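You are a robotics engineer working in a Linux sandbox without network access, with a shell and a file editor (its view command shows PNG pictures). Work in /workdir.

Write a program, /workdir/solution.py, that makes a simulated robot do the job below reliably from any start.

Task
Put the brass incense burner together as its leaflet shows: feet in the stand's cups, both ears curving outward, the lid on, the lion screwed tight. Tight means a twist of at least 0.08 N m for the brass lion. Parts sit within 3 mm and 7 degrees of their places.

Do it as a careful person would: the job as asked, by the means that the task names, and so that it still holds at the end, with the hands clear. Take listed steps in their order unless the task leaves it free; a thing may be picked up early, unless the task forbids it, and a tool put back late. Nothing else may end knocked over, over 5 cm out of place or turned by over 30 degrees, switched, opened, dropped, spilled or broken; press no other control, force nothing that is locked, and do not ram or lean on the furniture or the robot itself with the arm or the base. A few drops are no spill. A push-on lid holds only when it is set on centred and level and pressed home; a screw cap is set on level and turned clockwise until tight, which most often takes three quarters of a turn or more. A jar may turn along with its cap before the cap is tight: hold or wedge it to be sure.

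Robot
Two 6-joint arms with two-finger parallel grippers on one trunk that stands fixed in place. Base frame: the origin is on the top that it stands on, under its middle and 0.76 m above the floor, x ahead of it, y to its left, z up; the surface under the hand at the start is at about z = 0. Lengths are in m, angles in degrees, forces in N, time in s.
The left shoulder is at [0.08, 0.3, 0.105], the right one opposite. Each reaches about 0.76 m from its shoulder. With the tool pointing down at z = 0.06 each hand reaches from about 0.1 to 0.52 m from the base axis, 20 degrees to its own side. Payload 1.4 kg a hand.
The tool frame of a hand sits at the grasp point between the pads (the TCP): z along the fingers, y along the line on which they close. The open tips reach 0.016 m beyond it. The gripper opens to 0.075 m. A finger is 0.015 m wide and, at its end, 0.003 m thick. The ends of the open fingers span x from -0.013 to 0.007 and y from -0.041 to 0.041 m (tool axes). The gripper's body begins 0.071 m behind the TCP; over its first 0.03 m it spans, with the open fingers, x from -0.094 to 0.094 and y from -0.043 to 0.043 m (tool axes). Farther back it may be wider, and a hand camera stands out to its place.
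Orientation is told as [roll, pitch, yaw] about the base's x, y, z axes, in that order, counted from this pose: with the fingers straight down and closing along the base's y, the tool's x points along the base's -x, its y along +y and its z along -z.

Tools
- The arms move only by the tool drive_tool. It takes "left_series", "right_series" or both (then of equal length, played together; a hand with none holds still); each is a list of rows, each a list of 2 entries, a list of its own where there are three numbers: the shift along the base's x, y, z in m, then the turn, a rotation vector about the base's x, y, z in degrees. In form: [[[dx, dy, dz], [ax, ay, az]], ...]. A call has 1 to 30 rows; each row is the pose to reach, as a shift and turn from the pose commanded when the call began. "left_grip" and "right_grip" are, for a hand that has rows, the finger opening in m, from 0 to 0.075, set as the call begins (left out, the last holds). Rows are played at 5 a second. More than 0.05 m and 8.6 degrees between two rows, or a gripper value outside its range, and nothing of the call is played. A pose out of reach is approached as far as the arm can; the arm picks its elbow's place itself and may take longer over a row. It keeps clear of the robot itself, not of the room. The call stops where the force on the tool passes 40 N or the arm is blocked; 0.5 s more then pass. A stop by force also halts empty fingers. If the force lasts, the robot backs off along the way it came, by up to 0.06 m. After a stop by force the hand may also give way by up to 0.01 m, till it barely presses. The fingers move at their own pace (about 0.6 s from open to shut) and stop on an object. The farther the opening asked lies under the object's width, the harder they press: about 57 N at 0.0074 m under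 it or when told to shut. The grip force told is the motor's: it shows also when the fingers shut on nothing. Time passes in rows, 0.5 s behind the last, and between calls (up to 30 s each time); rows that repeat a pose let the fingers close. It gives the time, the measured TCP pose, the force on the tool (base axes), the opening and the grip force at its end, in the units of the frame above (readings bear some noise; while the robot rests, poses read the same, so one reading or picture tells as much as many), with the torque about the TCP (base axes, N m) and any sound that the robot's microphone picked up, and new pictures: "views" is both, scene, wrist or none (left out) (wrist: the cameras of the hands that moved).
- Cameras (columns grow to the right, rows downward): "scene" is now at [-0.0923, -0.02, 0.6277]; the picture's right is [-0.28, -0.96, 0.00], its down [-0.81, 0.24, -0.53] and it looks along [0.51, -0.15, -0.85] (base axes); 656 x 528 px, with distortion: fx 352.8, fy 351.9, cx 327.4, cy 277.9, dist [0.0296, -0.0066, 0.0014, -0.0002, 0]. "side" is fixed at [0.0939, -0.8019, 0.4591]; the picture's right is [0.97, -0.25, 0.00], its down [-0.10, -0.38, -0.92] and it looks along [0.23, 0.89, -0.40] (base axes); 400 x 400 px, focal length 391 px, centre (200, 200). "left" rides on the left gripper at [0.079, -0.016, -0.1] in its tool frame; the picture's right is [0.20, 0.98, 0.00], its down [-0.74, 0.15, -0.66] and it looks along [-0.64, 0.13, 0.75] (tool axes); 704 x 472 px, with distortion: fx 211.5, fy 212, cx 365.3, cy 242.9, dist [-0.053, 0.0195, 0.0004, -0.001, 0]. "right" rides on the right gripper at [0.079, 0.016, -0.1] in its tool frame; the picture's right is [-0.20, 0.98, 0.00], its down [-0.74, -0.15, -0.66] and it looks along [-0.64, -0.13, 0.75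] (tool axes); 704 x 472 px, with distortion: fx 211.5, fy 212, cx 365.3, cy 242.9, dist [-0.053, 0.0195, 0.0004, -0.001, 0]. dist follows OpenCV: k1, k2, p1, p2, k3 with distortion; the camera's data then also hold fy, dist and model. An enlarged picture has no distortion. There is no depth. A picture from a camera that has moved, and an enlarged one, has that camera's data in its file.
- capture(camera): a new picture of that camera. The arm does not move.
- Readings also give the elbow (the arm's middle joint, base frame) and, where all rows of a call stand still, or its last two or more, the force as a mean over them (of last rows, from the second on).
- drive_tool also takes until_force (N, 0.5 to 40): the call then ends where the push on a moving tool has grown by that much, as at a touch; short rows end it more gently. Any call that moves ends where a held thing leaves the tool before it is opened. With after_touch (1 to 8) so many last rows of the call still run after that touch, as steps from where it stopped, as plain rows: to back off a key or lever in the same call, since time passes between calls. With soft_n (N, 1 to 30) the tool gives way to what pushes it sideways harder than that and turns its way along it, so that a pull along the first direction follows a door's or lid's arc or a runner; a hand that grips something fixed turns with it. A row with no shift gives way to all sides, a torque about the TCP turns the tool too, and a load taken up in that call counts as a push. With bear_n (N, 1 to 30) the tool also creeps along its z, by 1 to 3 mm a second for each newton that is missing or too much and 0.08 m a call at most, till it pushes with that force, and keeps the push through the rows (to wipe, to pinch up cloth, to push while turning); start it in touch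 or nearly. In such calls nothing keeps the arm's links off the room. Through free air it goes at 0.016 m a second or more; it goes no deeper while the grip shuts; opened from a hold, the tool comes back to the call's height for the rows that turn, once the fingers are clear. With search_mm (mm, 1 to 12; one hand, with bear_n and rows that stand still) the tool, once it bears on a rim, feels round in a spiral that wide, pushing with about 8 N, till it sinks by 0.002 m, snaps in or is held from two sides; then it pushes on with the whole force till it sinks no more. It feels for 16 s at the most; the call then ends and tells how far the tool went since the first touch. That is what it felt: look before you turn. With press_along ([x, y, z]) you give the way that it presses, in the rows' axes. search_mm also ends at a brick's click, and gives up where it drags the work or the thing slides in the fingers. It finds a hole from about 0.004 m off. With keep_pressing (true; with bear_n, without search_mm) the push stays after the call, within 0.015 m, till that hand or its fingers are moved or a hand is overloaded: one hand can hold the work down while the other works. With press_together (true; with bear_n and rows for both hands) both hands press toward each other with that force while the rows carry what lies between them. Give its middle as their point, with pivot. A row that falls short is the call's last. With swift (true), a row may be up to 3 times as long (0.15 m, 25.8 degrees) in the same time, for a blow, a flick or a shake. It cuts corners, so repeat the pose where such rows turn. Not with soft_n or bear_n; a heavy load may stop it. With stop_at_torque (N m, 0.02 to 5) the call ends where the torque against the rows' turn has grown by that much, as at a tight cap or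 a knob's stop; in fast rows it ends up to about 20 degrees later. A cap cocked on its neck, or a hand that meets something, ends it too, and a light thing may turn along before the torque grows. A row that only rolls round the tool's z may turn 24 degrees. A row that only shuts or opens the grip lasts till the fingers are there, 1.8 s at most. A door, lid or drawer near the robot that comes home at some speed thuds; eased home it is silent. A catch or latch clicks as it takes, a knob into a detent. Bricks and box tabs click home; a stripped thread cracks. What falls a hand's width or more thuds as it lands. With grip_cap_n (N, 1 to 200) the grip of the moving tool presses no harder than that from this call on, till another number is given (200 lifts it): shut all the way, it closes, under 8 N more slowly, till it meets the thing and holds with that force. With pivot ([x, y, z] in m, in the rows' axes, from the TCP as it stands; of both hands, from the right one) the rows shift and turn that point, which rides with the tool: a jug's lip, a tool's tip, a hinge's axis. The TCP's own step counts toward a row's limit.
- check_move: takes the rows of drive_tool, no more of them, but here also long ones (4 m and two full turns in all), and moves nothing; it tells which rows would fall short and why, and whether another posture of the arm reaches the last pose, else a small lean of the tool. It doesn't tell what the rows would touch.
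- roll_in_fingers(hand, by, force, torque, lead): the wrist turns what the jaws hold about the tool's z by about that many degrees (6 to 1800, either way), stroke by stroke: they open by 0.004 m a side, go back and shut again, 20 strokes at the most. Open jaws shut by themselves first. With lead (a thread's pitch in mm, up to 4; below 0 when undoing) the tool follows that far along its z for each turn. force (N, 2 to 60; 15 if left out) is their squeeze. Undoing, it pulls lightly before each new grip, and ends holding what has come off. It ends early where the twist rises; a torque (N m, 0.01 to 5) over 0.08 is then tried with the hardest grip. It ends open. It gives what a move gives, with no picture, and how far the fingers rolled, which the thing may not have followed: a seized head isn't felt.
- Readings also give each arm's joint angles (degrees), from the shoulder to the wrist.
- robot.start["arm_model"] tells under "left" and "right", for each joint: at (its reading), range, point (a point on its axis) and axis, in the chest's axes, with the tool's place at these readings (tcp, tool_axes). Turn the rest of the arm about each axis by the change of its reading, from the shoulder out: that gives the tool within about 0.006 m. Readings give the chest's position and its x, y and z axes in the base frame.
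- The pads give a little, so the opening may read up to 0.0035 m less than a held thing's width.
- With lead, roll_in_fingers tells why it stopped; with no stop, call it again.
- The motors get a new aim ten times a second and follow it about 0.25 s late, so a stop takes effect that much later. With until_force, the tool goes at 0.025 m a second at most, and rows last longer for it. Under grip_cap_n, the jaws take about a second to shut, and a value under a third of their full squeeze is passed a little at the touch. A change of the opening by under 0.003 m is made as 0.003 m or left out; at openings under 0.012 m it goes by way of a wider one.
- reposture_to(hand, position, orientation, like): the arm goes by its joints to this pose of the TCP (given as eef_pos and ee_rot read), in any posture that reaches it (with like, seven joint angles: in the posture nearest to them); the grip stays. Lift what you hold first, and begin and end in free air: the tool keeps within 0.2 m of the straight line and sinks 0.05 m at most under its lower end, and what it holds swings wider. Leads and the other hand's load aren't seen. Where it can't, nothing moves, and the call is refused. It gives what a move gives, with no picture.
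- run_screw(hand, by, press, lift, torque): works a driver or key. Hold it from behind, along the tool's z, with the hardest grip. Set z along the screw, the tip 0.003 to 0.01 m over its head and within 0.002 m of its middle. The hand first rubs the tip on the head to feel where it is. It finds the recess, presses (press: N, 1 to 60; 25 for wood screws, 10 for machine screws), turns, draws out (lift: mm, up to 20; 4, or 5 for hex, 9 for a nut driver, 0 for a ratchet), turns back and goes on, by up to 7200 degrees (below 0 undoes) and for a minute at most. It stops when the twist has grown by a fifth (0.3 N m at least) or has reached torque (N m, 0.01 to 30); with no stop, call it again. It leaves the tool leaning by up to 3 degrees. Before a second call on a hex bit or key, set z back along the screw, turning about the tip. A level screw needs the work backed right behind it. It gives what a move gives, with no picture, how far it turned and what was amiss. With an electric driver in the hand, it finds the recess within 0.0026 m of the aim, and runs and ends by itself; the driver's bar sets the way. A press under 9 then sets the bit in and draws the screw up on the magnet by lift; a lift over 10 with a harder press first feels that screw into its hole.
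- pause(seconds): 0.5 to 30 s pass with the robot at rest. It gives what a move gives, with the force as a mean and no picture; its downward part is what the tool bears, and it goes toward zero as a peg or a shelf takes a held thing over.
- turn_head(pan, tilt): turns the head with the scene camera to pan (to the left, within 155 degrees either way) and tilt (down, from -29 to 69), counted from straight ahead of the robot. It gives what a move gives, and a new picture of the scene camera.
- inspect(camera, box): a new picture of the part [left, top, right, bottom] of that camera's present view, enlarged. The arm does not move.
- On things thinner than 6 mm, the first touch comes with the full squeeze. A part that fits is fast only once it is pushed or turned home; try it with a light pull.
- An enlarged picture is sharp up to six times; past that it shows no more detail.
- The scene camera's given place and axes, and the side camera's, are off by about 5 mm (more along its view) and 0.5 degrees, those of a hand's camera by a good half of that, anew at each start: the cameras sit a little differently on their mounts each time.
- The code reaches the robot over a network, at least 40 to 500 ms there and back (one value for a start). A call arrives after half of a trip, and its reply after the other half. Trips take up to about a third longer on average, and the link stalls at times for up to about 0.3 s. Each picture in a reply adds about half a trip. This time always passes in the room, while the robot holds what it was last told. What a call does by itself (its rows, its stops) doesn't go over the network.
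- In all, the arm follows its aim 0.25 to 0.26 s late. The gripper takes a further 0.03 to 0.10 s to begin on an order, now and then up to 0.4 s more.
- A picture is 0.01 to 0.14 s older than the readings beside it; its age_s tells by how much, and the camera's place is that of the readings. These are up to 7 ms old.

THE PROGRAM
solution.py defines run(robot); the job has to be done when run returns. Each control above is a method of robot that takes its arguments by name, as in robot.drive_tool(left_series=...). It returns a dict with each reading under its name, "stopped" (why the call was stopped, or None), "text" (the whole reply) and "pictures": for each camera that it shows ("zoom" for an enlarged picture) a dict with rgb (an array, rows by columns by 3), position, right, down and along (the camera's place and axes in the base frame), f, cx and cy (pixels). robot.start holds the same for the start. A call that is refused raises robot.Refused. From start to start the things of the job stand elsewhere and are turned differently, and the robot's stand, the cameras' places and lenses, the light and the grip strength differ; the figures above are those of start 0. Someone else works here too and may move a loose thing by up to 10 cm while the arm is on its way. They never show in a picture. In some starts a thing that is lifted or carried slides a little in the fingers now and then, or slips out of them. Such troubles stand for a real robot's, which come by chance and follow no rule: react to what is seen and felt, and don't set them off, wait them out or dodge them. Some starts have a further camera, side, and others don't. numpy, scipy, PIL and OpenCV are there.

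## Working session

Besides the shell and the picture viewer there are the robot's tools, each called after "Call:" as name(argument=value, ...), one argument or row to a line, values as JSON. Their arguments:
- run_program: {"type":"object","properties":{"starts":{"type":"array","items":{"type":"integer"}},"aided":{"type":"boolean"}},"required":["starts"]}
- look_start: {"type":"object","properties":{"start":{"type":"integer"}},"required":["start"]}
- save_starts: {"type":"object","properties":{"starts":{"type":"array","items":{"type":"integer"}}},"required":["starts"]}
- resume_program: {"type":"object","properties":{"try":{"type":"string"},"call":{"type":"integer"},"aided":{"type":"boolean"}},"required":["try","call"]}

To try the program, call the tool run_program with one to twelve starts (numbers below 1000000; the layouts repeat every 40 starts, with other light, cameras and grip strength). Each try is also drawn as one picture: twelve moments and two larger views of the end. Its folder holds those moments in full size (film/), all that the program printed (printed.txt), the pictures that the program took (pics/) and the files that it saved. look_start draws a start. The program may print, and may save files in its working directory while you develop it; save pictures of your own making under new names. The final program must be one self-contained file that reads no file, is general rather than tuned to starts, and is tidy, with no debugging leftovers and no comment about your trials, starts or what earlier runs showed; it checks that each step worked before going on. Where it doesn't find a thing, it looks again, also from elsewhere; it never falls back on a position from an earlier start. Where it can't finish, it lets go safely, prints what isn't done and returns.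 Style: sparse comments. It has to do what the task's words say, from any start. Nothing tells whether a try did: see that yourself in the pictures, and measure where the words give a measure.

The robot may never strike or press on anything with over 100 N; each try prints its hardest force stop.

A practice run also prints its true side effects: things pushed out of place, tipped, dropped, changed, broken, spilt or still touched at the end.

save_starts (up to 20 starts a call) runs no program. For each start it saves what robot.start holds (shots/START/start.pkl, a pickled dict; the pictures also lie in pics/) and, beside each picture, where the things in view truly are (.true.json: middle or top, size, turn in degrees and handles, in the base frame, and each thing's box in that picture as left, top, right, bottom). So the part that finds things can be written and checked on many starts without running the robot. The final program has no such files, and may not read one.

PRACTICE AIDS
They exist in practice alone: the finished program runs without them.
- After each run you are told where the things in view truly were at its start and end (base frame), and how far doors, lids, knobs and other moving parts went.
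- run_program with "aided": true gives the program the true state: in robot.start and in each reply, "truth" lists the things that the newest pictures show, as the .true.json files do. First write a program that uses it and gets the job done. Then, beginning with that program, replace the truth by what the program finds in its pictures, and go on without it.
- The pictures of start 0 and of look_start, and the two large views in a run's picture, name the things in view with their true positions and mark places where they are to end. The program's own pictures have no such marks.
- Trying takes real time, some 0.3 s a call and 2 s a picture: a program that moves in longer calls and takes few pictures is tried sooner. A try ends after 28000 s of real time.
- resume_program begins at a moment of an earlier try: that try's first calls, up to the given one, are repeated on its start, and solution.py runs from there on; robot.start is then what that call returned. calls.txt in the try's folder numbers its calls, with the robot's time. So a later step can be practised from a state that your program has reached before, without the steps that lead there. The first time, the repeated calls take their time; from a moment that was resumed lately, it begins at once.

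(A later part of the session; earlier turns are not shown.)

```bash
cd /workdir/dev && cat src/30_vision.py src/35_pictures.py src/37_search.py src/40_arm.py
```

```text
# ---------------------------------------------------------------- fitting meshes to pictures

class Body:
    """A rigid thing: its pose, where it is expected before a fit, and the covariance of that."""

    def __init__(self, T, shape=None, spread=None):
        self.shape = shape
        self.expect(T, spread)

    def expect(self, T, spread):
        self.T, self.expected, self.doubt = T, T, spread


class Rider:
    """A shape that goes wherever a body goes."""

    def __init__(self, body, shape):
        self.body, self.shape = body, shape

    @property
    def T(self):
        return self.body.T


def doubt(xy, z, tilt, yaw):
    return np.diag([xy * MM, xy * MM, z * MM, tilt * DEG, tilt * DEG, yaw * DEG]) ** 2


def camera_pose(picture):
    axes = np.array([picture["right"], picture["down"], picture["along"]]).T
    return pose(picture["position"], Rotation.from_matrix(axes).as_matrix())


def brassiness(rgb):
    red, green, blue = np.moveaxis(rgb, -1, 0)
    return (np.minimum(red, 1.5 * green) - blue) / (red + blue + 12)


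def likeness(rgb, tone):
    """How well colours suit a material, from 0 to 1."""
    warmth = brassiness(rgb)
    if tone == "dark":
        return np.clip((190 - rgb.max(-1)) / 90, 0, 1) * np.clip((0.3 - warmth) / 0.15, 0, 1)
    return np.clip((warmth - 0.2) / (0.3 if tone == "brass" else 0.1), 0, 1)


class View:
    """An undistorted picture from a camera that rides on a body."""

    def __init__(self, picture, body, mount=None):
        self.body, self.mount = body, np.eye(4) if mount is None else mount
        self.f = np.array([picture["f"], picture.get("fy", picture["f"])])
        self.centre = np.array([picture["cx"], picture["cy"]]) - 0.5
        self.lens = picture.get("dist")
        self.matrix = np.array([[self.f[0], 0, self.centre[0]], [0, self.f[1], self.centre[1]], [0, 0, 1]])
        self.rgb = np.asarray(picture["rgb"])
        if self.lens is not None:
            self.rgb = cv2.undistort(self.rgb, self.matrix, np.array(self.lens, float))
        self.size = np.array(self.rgb.shape[1::-1])
        self.blurred = {}

    @property
    def T(self):
        return self.body.T @ self.mount

    def project(self, points):
        p = apply(inv(self.T), points)
        return p[..., :2] / np.maximum(p[..., 2:], 1e-3) * self.f + self.centre

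    def rays(self, pixels):
        xy = (np.asarray(pixels, float) - self.centre) / self.f
        return np.concatenate([xy, np.ones_like(xy[..., :1])], -1) @ self.T[:3, :3].T

    def on_level(self, pixels, height):
        rays, eye = self.rays(pixels), self.T[:3, 3]
        return eye + rays * (height - eye[2]) / np.minimum(rays[..., 2:], -1e-3)

    def inside(self, pixels, margin=0):
        return ((pixels > margin) & (pixels < self.size - 1 - margin)).all(-1)

    def smooth(self, scale):
        if scale not in self.blurred:
            self.blurred[scale] = cv2.GaussianBlur(self.rgb.astype(np.float32), (0, 0), 0.6 * scale)
        return self.blurred[scale]

    def hidden(self, points, bodies):
        """Which of these points lie behind one of the bodies."""
        eye = self.T[:3, 3]
        covered = np.zeros(len(points), bool)
        for body in bodies:
            back, shape = inv(body.T), body.shape
            local_eye = apply(back, eye)
            rays = apply(back, points) - local_eye
            near = np.flatnonzero(~covered & (np.linalg.norm(
                np.cross(unit(rays), shape.middle - local_eye), axis=1) < shape.radius))
            if not len(near):
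                continue
            reach = ((shape.quads[:, 0] - local_eye) * shape.normals).sum(1)
            front = reach < 0
            quads, rays = shape.quads[front] - local_eye, rays[near]
            walls = unit(np.cross(quads, np.roll(quads, -1, 1)) * 1e6).astype(np.float32)
            probe = rays.astype(np.float32)
            i, j = np.nonzero((probe @ walls[:, 0].T <= 0) & (probe @ walls[:, 2].T <= 0))
            hit = ((probe[i] * walls[j, 1]).sum(1) <= 0) & ((probe[i] * walls[j, 3]).sum(1) <= 0)
            i, j = i[hit], j[hit]
            share = reach[front][j] / np.minimum((rays[i] * shape.normals[front][j]).sum(1), -1e-12)
            covered[near[i[(1 - share) * np.linalg.norm(rays[i], axis=1) > 0.5 * MM]]] = True
        return covered

    def contour(self, body, blockers, count=260):
        """Visible outline and crease points of a body: places, picture normals, outline flags, sources."""
        shape, eye = body.shape, apply(inv(body.T), self.T[:3, 3])
        ray = unit(shape.edges.mean(1) - eye)
        facing = (shape.sides * ray[:, None]).sum(2) < 0
        outline = facing[:, 0] != facing[:, 1]
        index = np.flatnonzero(outline | (shape.sharp & facing[:, 0]))
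        normal = np.cross(shape.edges[index, 1] - shape.edges[index, 0], ray[index])
        length = np.cumsum(np.linalg.norm(normal, axis=1))
        step = np.interp((np.arange(2 * count) + 0.5) * length[-1] / (2 * count),
                         np.r_[0, length], np.arange(len(index) + 1))
        index, normal, share = index[step.astype(int)], unit(normal[step.astype(int)]), step[:, None] % 1
        outward = unit(shape.sides[index].sum(1))
        normal *= np.where((normal * outward).sum(1) < 0, -1, 1)[:, None]
        local = shape.edges[index, 0] * (1 - share) + shape.edges[index, 1] * share
        points = apply(body.T, local)
        keep = np.flatnonzero(self.inside(self.project(points), 4))
        lifted = local + 0.15 * MM * np.where(outline[index, None], normal, outward)
        keep = keep[~self.hidden(apply(body.T, lifted[keep]), blockers)]
        across = unit((normal[keep] @ body.T[:3, :3].T @ self.T[:3, :3])[:, :2])
        return points[keep], across, outline[index[keep]], (index[keep], share[keep])

    def edges_near(self, pixels, across, outline, span, tone):
        """The four likeliest edges on each point's normal: offsets in pixels and strengths."""
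        scale = max(1, int(round(span / 9)))
        reach = int(np.ceil(span / scale)) + 4
        steps = np.arange(-reach, reach + 1) * scale
        line = pixels[:, None] + steps[:, None] * across[:, None]
        along = across[:, None, ::-1] * [1, -1] * 1.5 * scale
        colour = sum(cv2.remap(self.smooth(scale), (line + k * along).astype(np.float32), None,
                               cv2.INTER_LINEAR, borderMode=cv2.BORDER_REPLICATE) for k in (-1, 0, 1)) / 3
        slope = np.linalg.norm(np.gradient(colour, axis=1), axis=2)
        suits = likeness(colour, tone)

        def at(values, k):
            return values[:, 3 + k:values.shape[1] - 3 + k]

        before, here, after = at(slope, -1), at(slope, 0), at(slope, 1)
        ridge = np.maximum(here - np.minimum(at(slope, -3), at(slope, 3)) - 0.7, 0)
        strength = ridge / (ridge + 0.04 * (at(colour.max(2), 0) + 40))
        inner, outer = at(suits, -2), at(suits, 2)
        strength *= np.where(outline[:, None], 0.45 * inner + 0.55 * np.maximum(inner - outer, 0),
                             0.45 * np.minimum(inner, outer))
        strength *= (here > before) & (here >= after)
        place = steps[3:-3] + scale * np.clip(
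            0.5 * (after - before) / np.maximum(2 * here - before - after, 1e-6), -0.5, 0.5)
        best = np.argsort(-strength, 1)[:, :4]
        return np.take_along_axis(place, best, 1), np.take_along_axis(strength, best, 1)


class Match:
    """The edges found near one body's contour in one view."""

    def __init__(self, view, body, blockers, span):
        self.view, self.body = view, body
        self.points, across, self.outline, self.source = view.contour(body, blockers)
        self.valid = len(self.points) >= 12
        if not self.valid:
            return
        T = view.T
        p = apply(inv(T), self.points)
        self.pixels, self.across = view.project(self.points), across
        self.pull = (np.c_[across, -(across * p[:, :2] / p[:, 2:]).sum(1)] * view.f[0] / p[:, 2:]) @ T[:3, :3].T
        self.per_mm = np.median(view.f[0] / p[:, 2]) * MM
        self.span = max(span * self.per_mm, 2.5)
        self.grain = max(0.7, 0.2 * self.per_mm)
        self.places, self.strengths = view.edges_near(self.pixels, across, self.outline, self.span, body.shape.tone)

    def jacobian(self, free):
        J = np.zeros((len(self.points), 6 * len(free)))
        for body, sign in ((self.body, 1), (self.view.body, -1)):
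            if body in free:
                k = 6 * free.index(body)
                J[:, k:k + 6] += sign * np.c_[self.pull, np.cross(self.points - body.T[:3, 3], self.pull)]
        return J

    def targets(self, moved, width):
        """Where each point is drawn to and how firmly."""
        width = max(width * self.span, self.grain)
        like = self.strengths * np.exp(-0.5 * ((self.places - moved[:, None]) / width) ** 2)
        total = like.sum(1) + 1e-9
        return (like * self.places).sum(1) / total, total / (total + 0.25) * 0.25 / width ** 2

    def support(self):
        """How much of the contour lies on an edge, from 0 to 1."""
        near = np.exp(-0.5 * (self.places / (1.5 * self.grain)) ** 2)
        return (np.minimum(self.strengths / 0.2, 1) * near).max(1).sum() / (len(near) + 8)


def fit(views, bodies, free, blockers=(), spans=(5, 2.5, 1.2, 1.2), links=()):
    """Moves the free bodies till the meshes lie on the pictures' edges. Returns each body's support per view.

    A link (body, carrier, relative pose, doubt) keeps a body near its place on another."""
    blockers = [*bodies, *(b for b in blockers if b not in bodies)]
    for span in spans:
        matches = [m for m in (Match(v, b, blockers, span) for v in views for b in bodies) if m.valid]
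        jacobians = [m.jacobian(free) for m in matches]
        firm = block_diag(*(np.linalg.inv(body.doubt) for body in free))
        wanted = firm @ np.concatenate([offset(body.expected, body.T) for body in free])
        for body, carrier, relative, slack in links:
            rows = np.zeros((6, 6 * len(free)))
            i, j = 6 * free.index(body), 6 * free.index(carrier)
            rows[:, i:i + 6], rows[:, j:j + 6] = np.eye(6), -lever(body.T[:3, 3] - carrier.T[:3, 3])
            weighted = rows.T @ np.linalg.inv(slack)
            firm, wanted = firm + weighted @ rows, wanted + weighted @ offset(carrier.T @ relative, body.T)
        step = np.zeros(6 * len(free))
        for width in np.geomspace(0.6, 0.15, 14):
            A, b = firm.copy(), wanted.copy()
            for match, J in zip(matches, jacobians):
                goal, weight = match.targets(J @ step, width)
                A += (J.T * weight) @ J
                b += J.T @ (weight * goal)
            step = np.linalg.solve(A, b)
        for k, body in enumerate(free):
            body.T = nudge(body.T, step[6 * k:6 * k + 6])
    left = np.linalg.inv(firm + 0.3 * (A - firm))
    for k, body in enumerate(free):
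        body.doubt_left = left[6 * k:6 * k + 6, 6 * k:6 * k + 6]
    return {(v, b): m.support() for v in views for b in bodies for m in [Match(v, b, blockers, 1)] if m.valid}


def aim(view, bodies, blockers, degrees):
    """Swings a camera so that the bodies' outlines fall on the edges of the brass in its picture."""
    found = [view.contour(body, [*bodies, *blockers], 100) for body in bodies]
    points, across, outline = (np.concatenate([f[k] for f in found]) for k in range(3))
    if outline.sum() < 20:
        return
    T, across = view.T, across[outline]
    local = apply(inv(T), points[outline])
    gap = max(2, int(view.f[0] * 0.5 * DEG))
    brass = likeness(view.smooth(gap), "brass")
    grid = np.arange(-degrees, degrees + 0.1, 0.5) * DEG
    swings = np.array(list(itertools.product(grid, grid, grid[::4])))
    p = local @ Rotation.from_rotvec(swings).as_matrix()
    pixels = p[..., :2] / p[..., 2:] * view.f + view.centre
    inner, outer = (cv2.remap(brass, (pixels + k * gap * across).astype(np.float32), None, cv2.INTER_LINEAR,
                              borderMode=cv2.BORDER_REPLICATE) for k in (-1, 1))
    best = swings[np.argmax((inner - 0.8 * outer).mean(1) - 0.05 * (swings ** 2).sum(1) / grid[0] ** 2)]
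    view.body.T = T @ pose(axes=rot(best)) @ inv(view.mount)


def box_round(view, points, least=0):
    """The part of a camera's own picture that shows these points, or None."""
    local = apply(inv(view.T), points)
    local = local[(local[:, 2] > 0.01) & (np.linalg.norm(local[:, :2], axis=1) < 2.2 * local[:, 2])]
    if not len(local):
        return None
    lens = np.zeros(5) if view.lens is None else np.array(view.lens, float)
    pixels = cv2.projectPoints(local, np.zeros(3), np.zeros(3), view.matrix, lens)[0][:, 0]
    middle, half = (pixels.max(0) + pixels.min(0)) / 2, np.maximum(np.ptp(pixels, axis=0), least) / 2
    low, high = np.maximum(middle - half, 0).astype(int), np.minimum(middle + half, view.size).astype(int)
    return [*low.tolist(), *high.tolist()] if (high - low).min() > 20 else None


def mosaic(robot, camera, box, size):
    """One sharp picture of a large part of a camera's view, pieced together from enlargements."""
    low, high = np.array(box[:2]), np.array(box[2:])
    counts = np.ceil((high - low) / (size / 2.6)).astype(int)
    tiles = []
    for index in itertools.product(*map(range, counts)):
        corners = low + (high - low) * (np.array([index, index]) + [[0], [1]]) / counts + [[-6], [6]]
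        part = np.clip(corners, 0, size).astype(int).ravel().tolist()
        tiles.append(robot.inspect(camera=camera, box=part)["pictures"]["zoom"])
    f = np.mean([tile["f"] for tile in tiles])
    starts = np.array([[-tile["cx"], -tile["cy"]] for tile in tiles]) * [[f / tile["f"]] for tile in tiles]
    ends = starts + [np.array(tile["rgb"].shape[1::-1]) * f / tile["f"] for tile in tiles]
    centre = -starts.min(0)
    canvas = np.zeros((*(ends.max(0) + centre).astype(int)[::-1], 3), np.uint8)
    for tile, start in zip(tiles, starts + centre):
        scale = f / tile["f"]
        warp = np.c_[np.eye(2) * scale, start + 4.5 * scale - 0.5]
        cv2.warpAffine(np.asarray(tile["rgb"])[4:-4, 4:-4], warp, canvas.shape[1::-1], canvas, cv2.INTER_LINEAR,
                       cv2.BORDER_TRANSPARENT)
    return {**tiles[0], "rgb": canvas, "f": f, "fy": f, "cx": centre[0], "cy": centre[1]}


# ---------------------------------------------------------------- searching the table

def leaflet_in(view):
    """The leaflet's pose: where a band inside its border is brightest against a band outside."""
    along = np.linspace(0.05, 0.95, 10)[:, None]
    board = pose(axes=rot(EX * 63 * DEG))
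    best, grid = np.array([0.5, 0, -90 * DEG]), np.array([0.25, 0.4, 75 * DEG])
    for band, counts in ((0.016, (36, 56, 31)), (0.006, (13, 13, 13)), (0.003, (9, 9, 9))):
        bright = np.log(view.smooth(max(1, round(band * view.f[0] / 1.6))).max(2) + 10)
        rings = []
        for inset in (band, -band):
            corners = np.array([[-1, 0, 0], [1, 0, 0], [1, 1, 0], [-1, 1, 0]]) * [0.21 - inset, 0.297 - 2 * inset, 0]
            ring = np.vstack([a + along * (b - a) for a, b in zip(corners, np.roll(corners, -1, 0))])
            rings.append(apply(board, ring + inset * EY))
        xs, ys, yaws = (c + np.linspace(-g, g, n) for c, g, n in zip(best, grid, counts))
        places = np.array([(x, y, 0) for x in xs for y in ys])[:, None]
        scores = []
        for yaw in yaws:
            inner, outer = (cv2.remap(bright, view.project(places + ring @ rot(EZ * yaw).T).astype(np.float32), None,
                                      cv2.INTER_LINEAR, borderMode=cv2.BORDER_REPLICATE) for ring in rings)
            scores.append(np.clip(inner - outer, -0.3, 0.25).mean(1) + 0.15 * inner.mean(1))
        k, i = np.unravel_index(np.argmax(scores), np.shape(scores))
        best, grid = np.array([*places[i, 0, :2], yaws[k]]), 3 * grid / (np.array(counts) - 1)
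    return pose([*best[:2], 0], rot(EZ * best[2]))


class Chart:
    """A picture redrawn on the table's plane, with a map for each material: 1 yes, -1 no, 0 hidden."""

    STEP, CORNER, SIZE = 0.002, np.array([-0.06, -0.56]), (450, 560)

    def __init__(self, view):
        self.eye = view.T[:3, 3]
        self.places = np.dstack(np.meshgrid(*map(np.arange, self.SIZE))) * self.STEP + self.CORNER
        pixels = view.project(np.dstack([self.places, np.zeros(self.SIZE[::-1])]))
        colour = cv2.remap(view.smooth(2), pixels.astype(np.float32), None, cv2.INTER_LINEAR)
        self.seen = view.inside(pixels, 12) & (colour.max(2) > 8)
        middle = self.seen & (np.linalg.norm(self.places - [0.22, -0.02], axis=2) < 0.18)
        red, green, blue = np.moveaxis(colour / np.median(colour[middle if middle.any() else self.seen], 0), 2, 0)
        yellow, ruddy = (green - blue) / (green + blue + 0.08), (red - green) / (red + green + 0.08)
        brass = np.clip(np.minimum(yellow - 0.19, 2 * ruddy + 0.02) / 0.06, -1, 1)
        wood = np.clip(np.minimum(ruddy - 0.065, yellow) / 0.035, -1, 1) * (brass < 0)
        self.maps = {"brass": brass * self.seen, "wood": wood * self.seen}
        self.bare = self.seen & (np.abs(yellow) < 0.1) & (np.abs(ruddy) < 0.06) & (green > 0.55)

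    def cells(self, points):
        """Where the rays through these points meet the table, in cells."""
        spread = self.eye[2] / np.maximum(self.eye[2] - points[..., 2:], 0.05)
        return (self.eye[:2] + (points[..., :2] - self.eye[:2]) * spread - self.CORNER) / self.STEP

    def outline(self, shape, T):
        """The cells that a body covers, as a padded mask and that mask's corner."""
        cells = np.round(self.cells(apply(T, shape.cloud))).astype(int)
        corner = cells.min(0) - 6
        mask = np.zeros((cells.max(0) + 7 - corner)[::-1], np.uint8)
        mask[tuple((cells - corner).T[::-1])] = 1
        return cv2.morphologyEx(mask, cv2.MORPH_CLOSE, np.ones((3, 3))), corner

    def window(self, values, corner, size):
        warp = np.float32([[1, 0, -corner[0]], [0, 1, -corner[1]]])
        return cv2.warpAffine(values.astype(np.float32), warp, tuple(map(int, size)), flags=cv2.INTER_NEAREST)

    def cover(self, body):
        mask, corner = self.outline(body.shape, body.T)
        covered = self.window(cv2.dilate(mask, np.ones((3, 3))), -corner, self.SIZE) > 0
        for values in self.maps.values():
            values[covered] = 0

    def cover_leaflet(self, leaflet):
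        corners = apply(leaflet.T, [[-0.21, 0, 0], [0.21, 0, 0], [0.21, 0.136, 0.265], [-0.21, 0.136, 0.265]])
        covered = cv2.fillConvexPoly(np.zeros(self.seen.shape, np.uint8), self.cells(corners).astype(np.int32), 1) > 0
        self.bare &= ~covered
        for values in self.maps.values():
            values[covered] = np.minimum(values[covered], 0.1)

    def match(self, shape, T, reach):
        """Slides a body up to reach over the table to where its outline suits the map best: score and pose."""
        mask, corner = self.outline(shape, T)
        rim = cv2.dilate(mask, np.ones((7, 7))) - mask
        template = (0.6 * mask / mask.sum() - 0.4 * rim / rim.sum()).astype(np.float32)
        n = int(reach / self.STEP)
        patch = self.window(self.maps[shape.tone], corner - n, np.array(mask.shape[::-1]) + 2 * n)
        _, score, _, place = cv2.minMaxLoc(cv2.matchTemplate(patch, template, cv2.TM_CCORR))
        shrink = 1 - apply(T, shape.middle)[2] / self.eye[2]
        return score, shifted(T, [*((np.array(place) - n) * self.STEP * shrink), 0])

    def at_height(self, shape, T, height=0):
        """The pose slid along the line of sight till the body's lowest point is at this height."""
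        ray = apply(T, shape.middle) - self.eye
        return shifted(T, ray / ray[2] * (height - apply(T, shape.hull)[:, 2].min()))

    def tip(self, shape, T):
        """Tips a body about till its outline suits the map best: score and pose."""
        best = self.match(shape, T, 0.008)
        for angle, axis in itertools.product((14, 14, 7), AROUND):
            tipped = best[1] @ pose(shape.middle, rot(axis * angle * DEG)) @ pose(-shape.middle)
            best = max(best, self.match(shape, self.at_height(shape, tipped), 0.006), key=first)
        return best

    def search(self, shape, poses, count):
        """The likeliest poses of a body anywhere on the table, from poses given about the origin."""
        solid = cv2.erode((self.maps[shape.tone] > 0.5).astype(np.uint8), np.ones((3, 3)))
        seeds = self.places[solid > 0]
        squares, index, sizes = np.unique(seeds // 0.09, axis=0, return_inverse=True, return_counts=True)
        found = []
        for k in np.flatnonzero(sizes >= 6):
            for T in poses:
                shrink = 1 - apply(T, shape.middle)[2] / self.eye[2]
                xy = self.eye[:2] + (seeds[index.ravel() == k].mean(0) - self.eye[:2]) * shrink
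                found.append(self.match(shape, shifted(T, [*xy, 0]), 0.055))
        found = sorted(found, key=first, reverse=True)[:6 * count]
        found = sorted((self.match(shape, T, 0.008) for _, T in found), key=first, reverse=True)
        best = []
        for score, T in found:
            steps = [offset(T, other) for _, other in best]
            if all(np.linalg.norm(s[:3]) > 0.015 or np.linalg.norm(s[3:]) > 22 * DEG for s in steps):
                best.append((score, T))
        return best[:count]


# ---------------------------------------------------------------- moving an arm

DEAD_BAND = np.array([0.25, 0.7, 0.75, 0.95, 0.65, 0.7]) * DEG
STIFFNESS = np.array([80, 80, 80, 10, 10, 10.0])
OPEN = 0.075


class Trouble(Exception):
    """A step did not work out and may be tried again."""


def between(a, b, n):
    return [a + (b - a) * k / n for k in range(1, n + 1)]


class Drive:
    """The motors of one arm. Each joint rests within a dead band of its aim, so aims lead the wanted angles."""

    def __init__(self, robot, side):
        self.robot, self.side = robot, side
        self.chain = Chain(robot.start["arm_model"][side], np.array(robot.start["chest position"]))
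        self.sag, self.band = np.zeros(6), DEAD_BAND.copy()
        self.weight, self.weight_at, self.opening = 0, np.zeros(3), OPEN
        self.take(robot.start)
        self.resync()

    @staticmethod
    def pose_in(reply, side):
        turn = Rotation.from_euler("xyz", reply[side + "_ee_rot"], degrees=True).as_matrix()
        return pose(reply[side + "_eef_pos"], turn @ TOOL_DOWN)

    def take(self, reply):
        self.reply, self.gap = reply, reply[self.side + "_finger_gap"]
        self.q = self.chain.ik(self.pose_in(reply, self.side))

    def resync(self):
        """Makes the present pose the commanded one."""
        self.aim = self.q
        self.take(self.robot.reposture_to(hand=self.side, position=self.reply[self.side + "_eef_pos"],
                                          orientation=self.reply[self.side + "_ee_rot"]))

    def play(self, aims, grip=None, **options):
        steps = []
        for before, aim in zip([self.aim, *aims], aims):
            d = offset(self.chain.fk(aim), self.chain.fk(before))
            size = max(np.linalg.norm(d[:3]) / 0.035, np.linalg.norm(d[3:]) / (7 * DEG),
                       np.abs(aim - before).max() / (7 * DEG))
            steps += between(before, aim, int(size) + 1)
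        if grip is not None:
            options[self.side + "_grip"] = float(np.clip(grip, 0, OPEN))
            self.opening = grip or self.opening
        for k in range(0, len(steps), 30):
            start, chunk = self.chain.fk(self.aim), steps[k:k + 30]
            rows = [[d[:3].tolist(), (d[3:] / DEG).tolist()] for d in (offset(self.chain.fk(q), start) for q in chunk)]
            self.take(self.robot.drive_tool(**{self.side + "_series": rows}, **options))
            self.aim = chunk[-1]
            if why := self.reply["stopped"]:
                self.resync()
                raise Trouble(why)

    def set_grip(self, grip, **options):
        self.play([self.aim] * 2, grip, **options)

    def lead(self, q, push=0):
        """What the aims have to add to these angles to bear the load and to push down with a force."""
        J = lever(self.chain.fk(q)[:3, :3] @ self.weight_at) @ self.chain.jacobian(q)
        return self.sag + J[2] * (self.weight - push) / STIFFNESS

    def follow(self, path, push=0, learn=True, **options):
        """Leads the joints along a path, pushing down meanwhile if asked to, and leaves them slack at its end."""
        lean, aims = np.zeros(6), []
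        for before, q in zip([self.q, *path], path):
            lean = np.clip(lean + (q - before) / (0.04 * DEG), -1, 1)
            aims.append(q + self.lead(q, push) + self.band * lean)
        self.play([*aims, *aims[-1:] * 3, path[-1] + self.lead(path[-1])], **options)
        if learn and not push:
            short = np.where(np.abs(lean) == 1, np.clip(path[-1] - self.q, -2 * DEG, 2 * DEG), 0)
            self.sag += 0.35 * short
            self.band = np.clip(self.band + 0.2 * short * lean, 0.5 * DEAD_BAND, 2.5 * DEAD_BAND)

    def settle(self, goal, point, within, tries=8):
        """Brings a point of the hand to its place at the goal, each time moving only the joints that pay."""
        J = lever(self.chain.fk(goal)[:3, :3] @ point) @ self.chain.jacobian(goal)
        J[3:] *= 0.05
        scatter = (J ** 2).sum(0) * (0.12 * DEG) ** 2
        for _ in range(tries):
            miss = J @ (goal - self.q)
            if np.linalg.norm(miss) < within:
                return
            options = []
            for chosen in itertools.product((False, True), repeat=6):
                step = np.zeros(6)
                if any(chosen):
                    step[[*chosen]] = np.linalg.lstsq(J[:, [*chosen]], miss, rcond=None)[0]
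                    options.append((((miss - J @ step) ** 2).sum() + scatter[[*chosen]].sum(), step))
            step = min(options, key=first)[1]
            self.follow([self.q + np.where(step != 0, np.sign(step) * np.maximum(np.abs(step), 0.05 * DEG), 0)])
```

```bash
cd /workdir/dev && cat src/45_hand.py src/50_table.py
```

```text
# ---------------------------------------------------------------- where a hand truly is

PAD, FINGERTIP = np.array([[1, 0, 8], [2, 0, 13]]) * MM


def gripper_balls():
    """Balls that fill the shut gripper of the right arm: centre, radius, and the side to which they open."""
    balls, z = [], 14.5
    while z > -60:
        far, inner, outer = finger_section(z)
        r = (outer - inner) / 2
        step = max(1.4 * r, 3)
        balls += [(x, side * (inner + r), z, r, side) for side in (-1, 1)
                  for x in np.linspace(far + r, 6.3 - r, int((6.3 - far - 2 * r) / step) + 2)]
        z -= step
    balls += [(x, y, -74, 19, 0) for x in (-81, -56, -31, -6) for y in (-48, -24, 0, 24, 48)]
    balls += [(-44, 0, z, 37, 0) for z in (-105, -135, -166)]
    balls += [(10, 3, -108, 13, 0), (35, 7, -108, 13, 0), (58, 11, -108, 13, 0), (83, 16, -106, 24, 0)]
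    return np.array(balls) * [MM, MM, MM, MM, 1]


# Balls along the links, each as a blend of the skeleton's points.
LINK_BALLS = np.array([np.maximum(1 - np.abs(np.arange(4) - s), 0) for s in (*np.linspace(0.8, 2, 7), 2.5, 3)])


def pivoted(hand, angle):
    """The hand turned about the line between its pads."""
    return hand @ pose(PAD, rot(EY * angle)) @ pose(-PAD)


def heading_pose(position, heading, tilt):
    return pose(position, rot(EZ * heading) @ rot(-EY * tilt) @ TOOL_DOWN)


class Arm(Drive):
    """An arm with a running estimate of how its hand lies off the motors' readings."""

    def __init__(self, robot, side):
        super().__init__(robot, side)
        self.outward = np.sign(self.chain.base[1])
        self.balls = gripper_balls() * [1, -self.outward, 1, 1, -self.outward]
        self.radii = np.r_[self.balls[:, 3], np.full(len(LINK_BALLS), 0.05)]
        self.held, self.hold, self.grip, self.misses = None, None, None, 0
        self.forget()
        picture = robot.start["pictures"][side]
        start = Drive.pose_in(robot.start, side)
        self.hand = Body(start)
        self.camera = View(picture, self.hand, inv(start) @ camera_pose(picture))

    def forget(self):
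        self.errors = np.zeros(self.effects(self.q).shape[1])
        self.unknown = np.eye(len(self.errors))
        self.last_seen, self.calibrated = self.q, False

    def effects(self, q):
        """How each unknown moves the hand: drift, joint zeros, gear ratios, bending, the base, the camera's mount."""
        tool, points, axes = self.chain.frames(q)
        J, wrist = self.chain.jacobian(q), apply(tool, self.chain.wrist)
        weights = [((points[1] + points[2]) / 2, 13), ((points[2] + points[3]) / 2, 10), ((points[3] + wrist) / 2, 4.5),
                   (wrist, 4), (wrist + 0.07 * tool[:3, 2], 7.5), (apply(tool, self.weight_at), self.weight)]
        load = np.array([sum(np.cross(at - points[j], -weight * EZ) @ axes[j] for at, weight in weights[max(j - 1, 0):])
                         for j in range(6)])
        mount = block_diag(tool[:3, :3] * 0.5 * MM, tool[:3, :3] * 0.4 * DEG)
        return np.hstack([J * np.array([0.1, 0.12, 0.12, 0.25, 0.45, 0.45]) * DEG, J * 1.8 * DEG,
                          J * (q - np.radians([0, 0, 100, 50, 90, 0])) * 0.012,
                          J * load * np.array([0, 0.3, 0.3, 1.2, 2.5, 2.5]) * DEG,
                          lever(tool[:3, 3] - self.chain.base) @ np.sqrt(doubt(7, 3, 1.2, 0.7)), mount])

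    def fading(self, q):
        fade = np.ones(len(self.errors))
        fade[:6] = np.exp(-np.abs(q - self.last_seen).sum() / (50 * DEG))
        return fade

    def true(self, q):
        return nudge(self.chain.fk(q), self.effects(q) @ (self.fading(q) * self.errors))

    def joints_for(self, T):
        """The readings at which the hand truly has this pose; NaN where there are none."""
        q = self.chain.ik(T)
        for _ in range(3):
            if np.isnan(q).any():
                break
            q = self.chain.ik(self.chain.fk(q) @ inv(self.true(q)) @ T)
        return q

    def expect(self):
        """Sets the hand's body to where the readings put it."""
        fade, X = self.fading(self.q), self.effects(self.q)
        self.errors, self.last_seen = self.errors * fade, self.q
        self.unknown = self.unknown * np.outer(fade, fade) + np.diag(1 - fade ** 2)
        self.hand.expect(self.true(self.q), X @ self.unknown @ X.T + doubt(0.3, 0.3, 0.1, 0.1))
        if self.held:
            self.held.T = self.hand.T @ self.hold

    def learn(self):
        """Takes in where the last fit has found the hand."""
        gain = self.unknown @ self.effects(self.q).T @ np.linalg.inv(self.hand.doubt)
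        self.errors = self.errors + gain @ offset(self.hand.T, self.hand.expected)
        self.unknown = self.unknown - gain @ (self.hand.doubt - self.hand.doubt_left) @ gain.T

    def screens(self):
        """The bodies of the arm that may hide things."""
        points = self.chain.skeleton(self.q) / MM
        links = Shape([rod(a, b, 42, sides=8) for a, b in zip(points, points[1:])])
        return [Rider(self.hand, fingers_shape(self.gap / MM + 1.5)), Rider(self.hand, PALM), Body(np.eye(4), links)]

    def gripper(self, hand, gap):
        return apply(hand, self.balls[:, :3] + self.balls[:, 4:] * EY * np.asarray(gap)[..., None, None] / 2)

    def bulk(self, q, hand, gap):
        """The centres of the balls that stand for gripper and links, for one posture or a stack of them."""
        return np.concatenate([self.gripper(hand, gap), LINK_BALLS @ self.chain.skeleton(q)], -2)

    def volume(self, path, gap):
        """The balls of the arm and its load at each posture of a path: centres and radii."""
        hands = np.array([self.true(q) for q in path])
        load = apply(hands @ self.hold, self.held.shape.sparse) if self.held else np.zeros((len(path), 0, 3))
        return np.hstack([self.bulk(np.array(path), hands, gap), load]), np.r_[self.radii, np.zeros(load.shape[1])]

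    def strain(self, q):
        """How awkward postures are; infinite for those that are out of bounds."""
        room = self.chain.room(q) / DEG
        q = np.nan_to_num(q) / DEG
        allowed = (room > 3) & (q[..., 0] < 88) & (q[..., 0] > -60) & (q[..., 1] > -36) & (q[..., 2] > 22)
        return np.where(allowed, 3 / np.maximum(room, 3) + ((q[..., 4] - 90) / 75) ** 4 + (q[..., 5] / 115) ** 4
                        + np.maximum(45 - q[..., 2], 0) / 25 + np.maximum(-15 - q[..., 1], 0) / 20, np.inf)

    def eased(self, T):
        """Joints for a pose, or for the nearest one tipped outward that the wrist allows."""
        across = unit(np.cross(T[:3, 3] - self.chain.base, EZ))
        for tip in range(0, 70, 3):
            q = self.joints_for(nudge(T, np.r_[0, 0, 0, across * tip * DEG]))
            if np.isfinite(self.strain(q)):
                return q
        return np.full(6, np.nan)

    def leaning(self, q):
        """The turn that would set the load upright."""
        up = (self.true(q) @ self.hold)[:3, 2]
        return unit(np.cross(up, EZ)) * np.arccos(min(up[2], 1))

    def levelled(self, path):
        """A path bent so that the load stays as upright as the joints allow."""
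        bent = []
        for q in path[:-1]:
            hand, turn = self.true(q), self.leaning(q)
            options = (self.joints_for(nudge(hand, np.r_[0, 0, 0, share * turn])) for share in np.arange(1, 0, -0.1))
            bent.append(next((option for option in options if self.chain.room(option) > DEG), q))
        bent.append(path[-1])
        return bent if np.abs(np.diff([self.q, *bent], axis=0)).max() < 20 * DEG else path

    def tucked(self, heading, radius=0.25, height=0.28, tilt=45):
        place = self.chain.base[:2] + radius * np.array([np.cos(heading), np.sin(heading)])
        return self.chain.ik(heading_pose([*place, height], heading, tilt * DEG))

    @property
    def parking(self):
        """Out of the scene camera's way, but low over the table as long as there is a load."""
        if self.held:
            return self.tucked(-self.outward * 20 * DEG, 0.2, 0.16, 20)
        return self.tucked(self.outward * 50 * DEG, 0.2, 0.25, 35)

    def bearing(self, point):
        return np.arctan2(point[1] - self.chain.base[1], point[0] - self.chain.base[0])


# ---------------------------------------------------------------- what is where

TURN_STEP = {"bowl": 15, "block": 12, "ear": 12, "lion": 20, "stand": 360, "lid": 360}
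WORK_AREA = np.array(list(itertools.product(np.linspace(0.05, 0.62, 8), np.linspace(-0.38, 0.32, 8), (0, 0.1))))
WELL_SEEN = 0.42


def turned(degrees):
    return pose(axes=rot(EZ * degrees * DEG))


SEATS = {"bowl": [pose([0, 0, 26.5 * MM]) @ turned(yaw) for yaw in (0, 120, 240)],
         "ear": [turned(yaw) @ pose([SOCKET_OUT * MM, 0, SOCKET_TOP * MM]) for yaw in (0, 180)],
         "lid": [pose([0, 0, (NECK_TOP - 6.8) * MM]) @ turned(yaw) for yaw in range(0, 360, 30)],
         "lion": [pose([0, 0, (KNOB_TOP + 3) * MM]) @ turned(yaw) for yaw in range(0, 360, 10)]}


class Part(Body):
    """A thing of the job. It rests on the table, is held, or is seated on a carrier."""

    def __init__(self, kind):
        super().__init__(None, SHAPES[kind])
        self.kind, self.carrier, self.seat = kind, None, None
        self.sure, self.astray, self.home, self.support, self.detours = False, False, False, 0, 0
        self.last_place = np.array([0.33, 0, 0])

    @property
    def middle(self):
        return apply(self.T, self.shape.middle)

    def play(self):
        """How far it may lie off its seat."""
        return doubt(0.5, 1, 2, 3) if self.kind == "ear" else doubt(0.7, 1, 0.7, 0.1 if self.kind == "lid" else 2)

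    def sit(self):
        """Judges from the last fit whether it sits in its place on its carrier."""
        relative = inv(self.carrier.T) @ self.T
        seats = SEATS[self.kind]
        if self.kind in ("lid", "lion"):
            height = relative[2, 3] if self.kind == "lion" else seats[0][2, 3]
            seats = [pose([0, 0, min(height, seats[0][2, 3] + 0.5 * MM)], rot(EZ * yaw_of(relative)))]
        seat = min(seats, key=lambda s: np.abs(s - relative).sum())
        miss = offset(relative, seat)
        self.home = np.hypot(*miss[:2]) < 2.5 * MM and abs(miss[2]) < 2 * MM and np.linalg.norm(miss[3:]) < 6 * DEG
        self.seat = seat if self.home else relative
        return self.home

    def unseat(self):
        self.carrier, self.seat, self.home = None, None, False

    def suppose(self, T, xy=2, yaw=2):
        """Expects it to rest about there."""
        level = self.kind != "ear" and T[2, 2] > (0.99 if self.kind == "lion" else 0.999)
        yaw = 0.1 if level and self.kind == "lid" else yaw
        if level and self.carrier is None:
            T = pose([*T[:2, 3], 0], rot(EZ * yaw_of(T)))
        if self.carrier:
            self.expect(T, doubt(xy + 3, 3, 3, yaw + 3))
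        else:
            self.expect(T, doubt(xy, 0.3, 0.15, yaw) if level else doubt(xy, 0.6 * xy, 1.5 * yaw, yaw) if self.astray else doubt(xy, 1.2, 3, yaw))


class Table:
    """The parts, as the cameras find them."""

    def __init__(self, robot):
        self.robot = robot
        self.arms = [Arm(robot, side) for side in ("left", "right")]
        picture = robot.start["pictures"]["scene"]
        self.head = Body(camera_pose(picture), None, doubt(0.1, 8, 0.6, 0.01))
        self.camera = View(picture, self.head)
        self.parts = [Part(kind) for kind in ("stand", "bowl", "lid", "block", "ear", "ear", "lion")]
        self.stand, self.bowl, self.lid, self.block, *self.ears, self.lion = self.parts
        self.pieces = [self.bowl, *self.ears, self.lid, self.lion]
        self.leaflet, self.chart = None, None

    def carrier_of(self, part):
        return {"bowl": self.stand, "lion": self.lid}.get(part.kind, self.bowl)

    def holder(self, part):
        return next((arm for arm in self.arms if arm.held is part), None)

    def loose(self, part):
        return part.carrier is None and not self.holder(part)

    def placed(self):
        return [part for part in self.parts if part.T is not None]

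    def burner(self):
        return [self.stand, *(part for part in self.pieces if part.carrier)]

    def in_sight(self, view, part):
        blockers = [*self.placed(), *self.screens()]
        return len(view.contour(part, blockers)[0]) > max(0.5 * len(view.contour(part, [part])[0]), 40)

    def screens(self):
        return [screen for arm in self.arms for screen in arm.screens()]

    def links(self, parts):
        return [(part, part.carrier, part.seat, part.play()) for part in parts if part.carrier in parts]

    def fit_burner(self, view, T, blockers):
        """Fits the stand with all that sits on it, starting from a pose of the stand."""
        parts = self.burner()
        for part in parts:
            part.suppose(part.carrier.T @ part.seat if part.carrier else T, 5, 6)
        support = fit([view], parts, parts, blockers, (5, 2.5, 1.2), self.links(parts))
        for part in parts:
            part.support = support.get((view, part), 0)
        return np.mean([part.support for part in parts[:2] if part is self.stand or part.home])

    def candidates(self, chart, part):
        if part is self.stand and self.bowl.carrier:
            cloud = np.vstack([apply(inv(part.T) @ member.T, member.shape.cloud) for member in self.burner()])
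            whole = types.SimpleNamespace(cloud=cloud, middle=cloud.mean(0), tone="brass")
            return [T for _, T in chart.search(whole, [turned(yaw) for yaw in range(0, 360, 15)], 6)]
        poses = [resting(part.kind, down, yaw=yaw * DEG) for down in RESTS[part.kind]
                 for yaw in range(0, 360, TURN_STEP[part.kind] if down == UPRIGHT else min(TURN_STEP[part.kind], 20))]
        found = [T for _, T in chart.search(part.shape, poses, 8 if len(RESTS[part.kind]) > 2 else 3)]
        if part is self.stand:
            return [T @ turned(yaw) for T in found[:2] for yaw in range(0, 120, 12)]
        if part.kind == "ear" and self.block.T is not None:
            found += [self.block.T @ pose([x, 0, 0.028]) @ turned(yaw) for x in (-0.035, 0.035) for yaw in (90, -90)]
        return found

    def tumbled(self, view, chart, part, screens):
        """Poses in which a part that has fallen may lie, also leaning on or on top of something."""
        shape, supports = part.shape, [body for body in self.placed() if body.sure]
        poses = [resting(part.kind, down, yaw=yaw * DEG) for down in directions(50) for yaw in range(0, 360, 30)]
        for _, T in chart.search(shape, poses, 14):
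            part.expect(chart.tip(shape, T)[1], doubt(6, 6, 12, 12))
            fit([view], [part], [part], screens, (8, 4, 2))
            for height in np.arange(0, 0.04, 0.002):
                T = chart.at_height(shape, part.T, height)
                if all(body.shape.depth(apply(inv(body.T) @ T, shape.sparse)) < 2 * MM for body in supports):
                    yield T
                    break

    def judge(self, view, chart, part, T, blockers):
        """Fits a part from this pose on. Returns how well edges and colours bear it out."""
        if part is self.stand:
            support = self.fit_burner(view, T, blockers)
            return support, 1 if self.bowl.carrier else chart.match(part.shape, part.T, 0)[0]
        part.suppose(T, 5, 8)
        support = fit([view], [part], [part], blockers, (5, 2.5, 1.2)).get((view, part), 0)
        return support, chart.match(part.shape, part.T, 0)[0]

    def find(self, view, wanted):
        """Confirms or searches the wanted parts in one view. Those that it finds become sure."""
        chart, screens = Chart(view), self.screens()
        chart.cover_leaflet(self.leaflet)

        def blockers():
            return screens + [p for p in self.placed() if p.sure]

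        def accept(part):
            for member in self.burner() if part is self.stand else [part]:
                member.sure = True
                if member is not self.block:
                    chart.cover(member)

        def good(support, colour, least=WELL_SEEN):
            return support > least and colour > 0.35 and support + colour > 1.05

        for part in self.placed():
            if part not in wanted and part.carrier is None:
                accept(part)
        for part in wanted:
            before = [(p, p.T) for p in self.placed()]
            least = 0.55 if part.astray else WELL_SEEN
            if part.T is not None and good(*self.judge(view, chart, part, part.T, blockers()), least):
                accept(part)
            else:
                for p, T in before:
                    p.T = T
        for part in (part for part in wanted if not part.sure):
            before, results = [(p, p.T) for p in self.parts], []
            poses = self.candidates(chart, part) + ([] if part.T is None else [part.T])
            if part.astray and part in self.pieces:
                poses += self.tumbled(view, chart, part, screens)
            for T in poses:
                if all(np.linalg.norm(apply(T, part.shape.middle) - p.middle) > 0.02 for p in self.placed() if p.sure):
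                    results.append((self.judge(view, chart, part, T, blockers()), part.T))
            best = max(results, key=lambda r: sum(r[0]), default=None)
            if best and good(*best[0]):
                self.judge(view, chart, part, best[1], blockers())
                accept(part)
            else:
                for p, T in before:
                    p.T = T
        return chart

    def wide_view(self, name, camera):
        strays = [part.last_place * [1, 1, 0] + AROUND * [0.25, 0.25, 0] for part in self.parts if part.astray]
        box = box_round(camera, np.vstack([WORK_AREA, *strays]))
        return box and View(mosaic(self.robot, name, box, camera.size), camera.body, camera.mount)

    def find_leaflet(self, view):
        """Finds the large parts, corrects the scene camera's pose by them, and finds the leaflet."""
        whole = View(self.robot.capture(camera="scene")["pictures"]["scene"], self.head)
        self.leaflet = Body(leaflet_in(whole), SHAPES["leaflet"])
        self.find(view, self.parts[:3])
        upright = [part for part in self.parts[:3] if part.sure]
        for part in upright:
            part.suppose(part.T, 10, 3)
        fit([view], upright, [*upright, self.head], spans=(3, 1.5, 1.2))
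        self.leaflet.T = leaflet_in(whole)

    def overview(self):
        """Goes over the whole table with the scene camera. What is hidden from it keeps its place."""
        for arm in self.arms:
            arm.expect()
        view = self.wide_view("scene", self.camera)
        if self.leaflet is None:
            self.find_leaflet(view)
        wanted = [part for part in self.parts if self.loose(part) and (not part.sure or self.in_sight(view, part))]
        for part in wanted:
            part.sure = False
        self.chart = self.find(view, wanted)
        if self.stand in wanted and self.stand.sure:
            gone = [part for part in self.burner()[1:] if part.support < 0.25 and self.in_sight(view, part)]
            gone += [part for part in self.burner()[1:] if part.carrier in gone and part not in gone]
            for part in gone:
                part.unseat()
                part.T, part.sure, part.astray = None, False, True
            if gone:
                self.find(view, gone)

    def zoom(self, name, camera, points):
        box = box_round(camera, points, camera.size / 6)
        if box:
            return View(self.robot.inspect(camera=name, box=box)["pictures"]["zoom"], camera.body, camera.mount)

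    def measure(self, arm, subjects, focus, grip):
        """Fits hand, load and subjects in the hand's camera and the scene camera. Returns the views if that works."""
        bodies = [*subjects, arm.held] if arm.held else [*subjects]
        points = np.vstack([apply(p.T, p.shape.hull) for p in focus or bodies])
        points = np.vstack([points + margin for margin in 0.008 * AROUND])
        wrist, scene = self.zoom(arm.side, arm.camera, points), self.zoom("scene", self.camera, points)
        views = [view for view in (wrist, scene) if view]
        blockers, before = [*self.placed(), *self.screens()], [(p, p.T) for p in bodies]
        for attempt in range(2):
            links = self.links(subjects)
            for part, T in before:
                part.suppose(T, 2 + 3 * attempt, 2 + 4 * attempt)
                if not self.loose(part) and not part.carrier:
                    part.expect(T, doubt(100, 100, 50, 50) if part is arm.held else doubt(4, 4, 2, 2))
            if arm.held:
                slack = doubt(0.7, 0.7, 1, 1) if grip is None else grip
                links.append((arm.held, arm.hand, arm.hold, slack + attempt * doubt(3, 3, 8, 8)))
            if wrist and not arm.held and (attempt or not arm.calibrated):
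                aim(wrist, subjects, blockers, 3 if arm.calibrated else 8)
            spans = (10, 6, 3, 1.5, 1) if attempt or not arm.calibrated else (5, 2.5, 1.2, 0.8)
            support = fit(views, bodies, [arm.hand, *bodies], blockers, spans, links)
            seen = [max((support.get((view, part), 0) for view in views), default=0)
                    for part in (bodies[0], arm.held or bodies[0])]
            ties = [support[key] for key in [(scene, arm.held), *((wrist, part) for part in subjects)] if key in support]
            tied = max(ties, default=0) > WELL_SEEN if arm.calibrated else sum(ties) > 0.52 * len(ties)
            if min(seen) > WELL_SEEN and (tied or not subjects):
                arm.learn()
                if arm.held:
                    arm.hold = inv(arm.hand.T) @ arm.held.T
                return views
            arm.hand.T = arm.hand.expected
        for part, T in before:
            part.T = T

    def find_load(self, arm):
        """Searches the hand's camera for a load that has swung or slid in the fingers."""
        part, hand, results = arm.held, arm.hand.T, []
        view = self.zoom(arm.side, arm.camera, apply(hand, PAD) + 1.6 * part.shape.radius * AROUND)
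        blockers, sag = self.screens(), hand[:3, 1] * hand[2, 1] - EZ
        for angle, slid in itertools.product(range(-90, 91, 15), (0, 0.008)):
            part.expect(shifted(pivoted(hand, angle * DEG) @ arm.hold, slid * sag), doubt(4, 4, 8, 8))
            results.append((fit([view], [part], [part], blockers, (8, 4, 2, 1)).get((view, part), 0), part.T))
        support, T = max(results, key=first)
        if support > WELL_SEEN:
            arm.hold = inv(hand) @ T
        arm.expect()
        return support > WELL_SEEN

    def look(self, arm, subjects, focus=None, grip=None):
        """Measures hand, load and subjects against each other.

        focus names the parts to zoom in on; grip is the doubt about a load that has just been gripped."""
        for each in self.arms:
            each.expect()
        hold, views = arm.hold, self.measure(arm, subjects, focus, grip)
        if not views and arm.held and self.find_load(arm):
            views = self.measure(arm, subjects, focus, doubt(1.5, 1.5, 3, 3))
        arm.misses = 0 if views else arm.misses + 1
        if not views:
            part = subjects[0] if subjects else arm.held
            part.astray = self.loose(part)
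            part.sure = not part.astray
            raise Trouble(f"the {part.kind} is not where it was expected")
        if arm.held and grip is None and np.linalg.norm(offset(arm.hold, hold)[3:]) > 10 * DEG:
            raise Trouble(f"the {arm.held.kind} has swung in the fingers")
        return views
```

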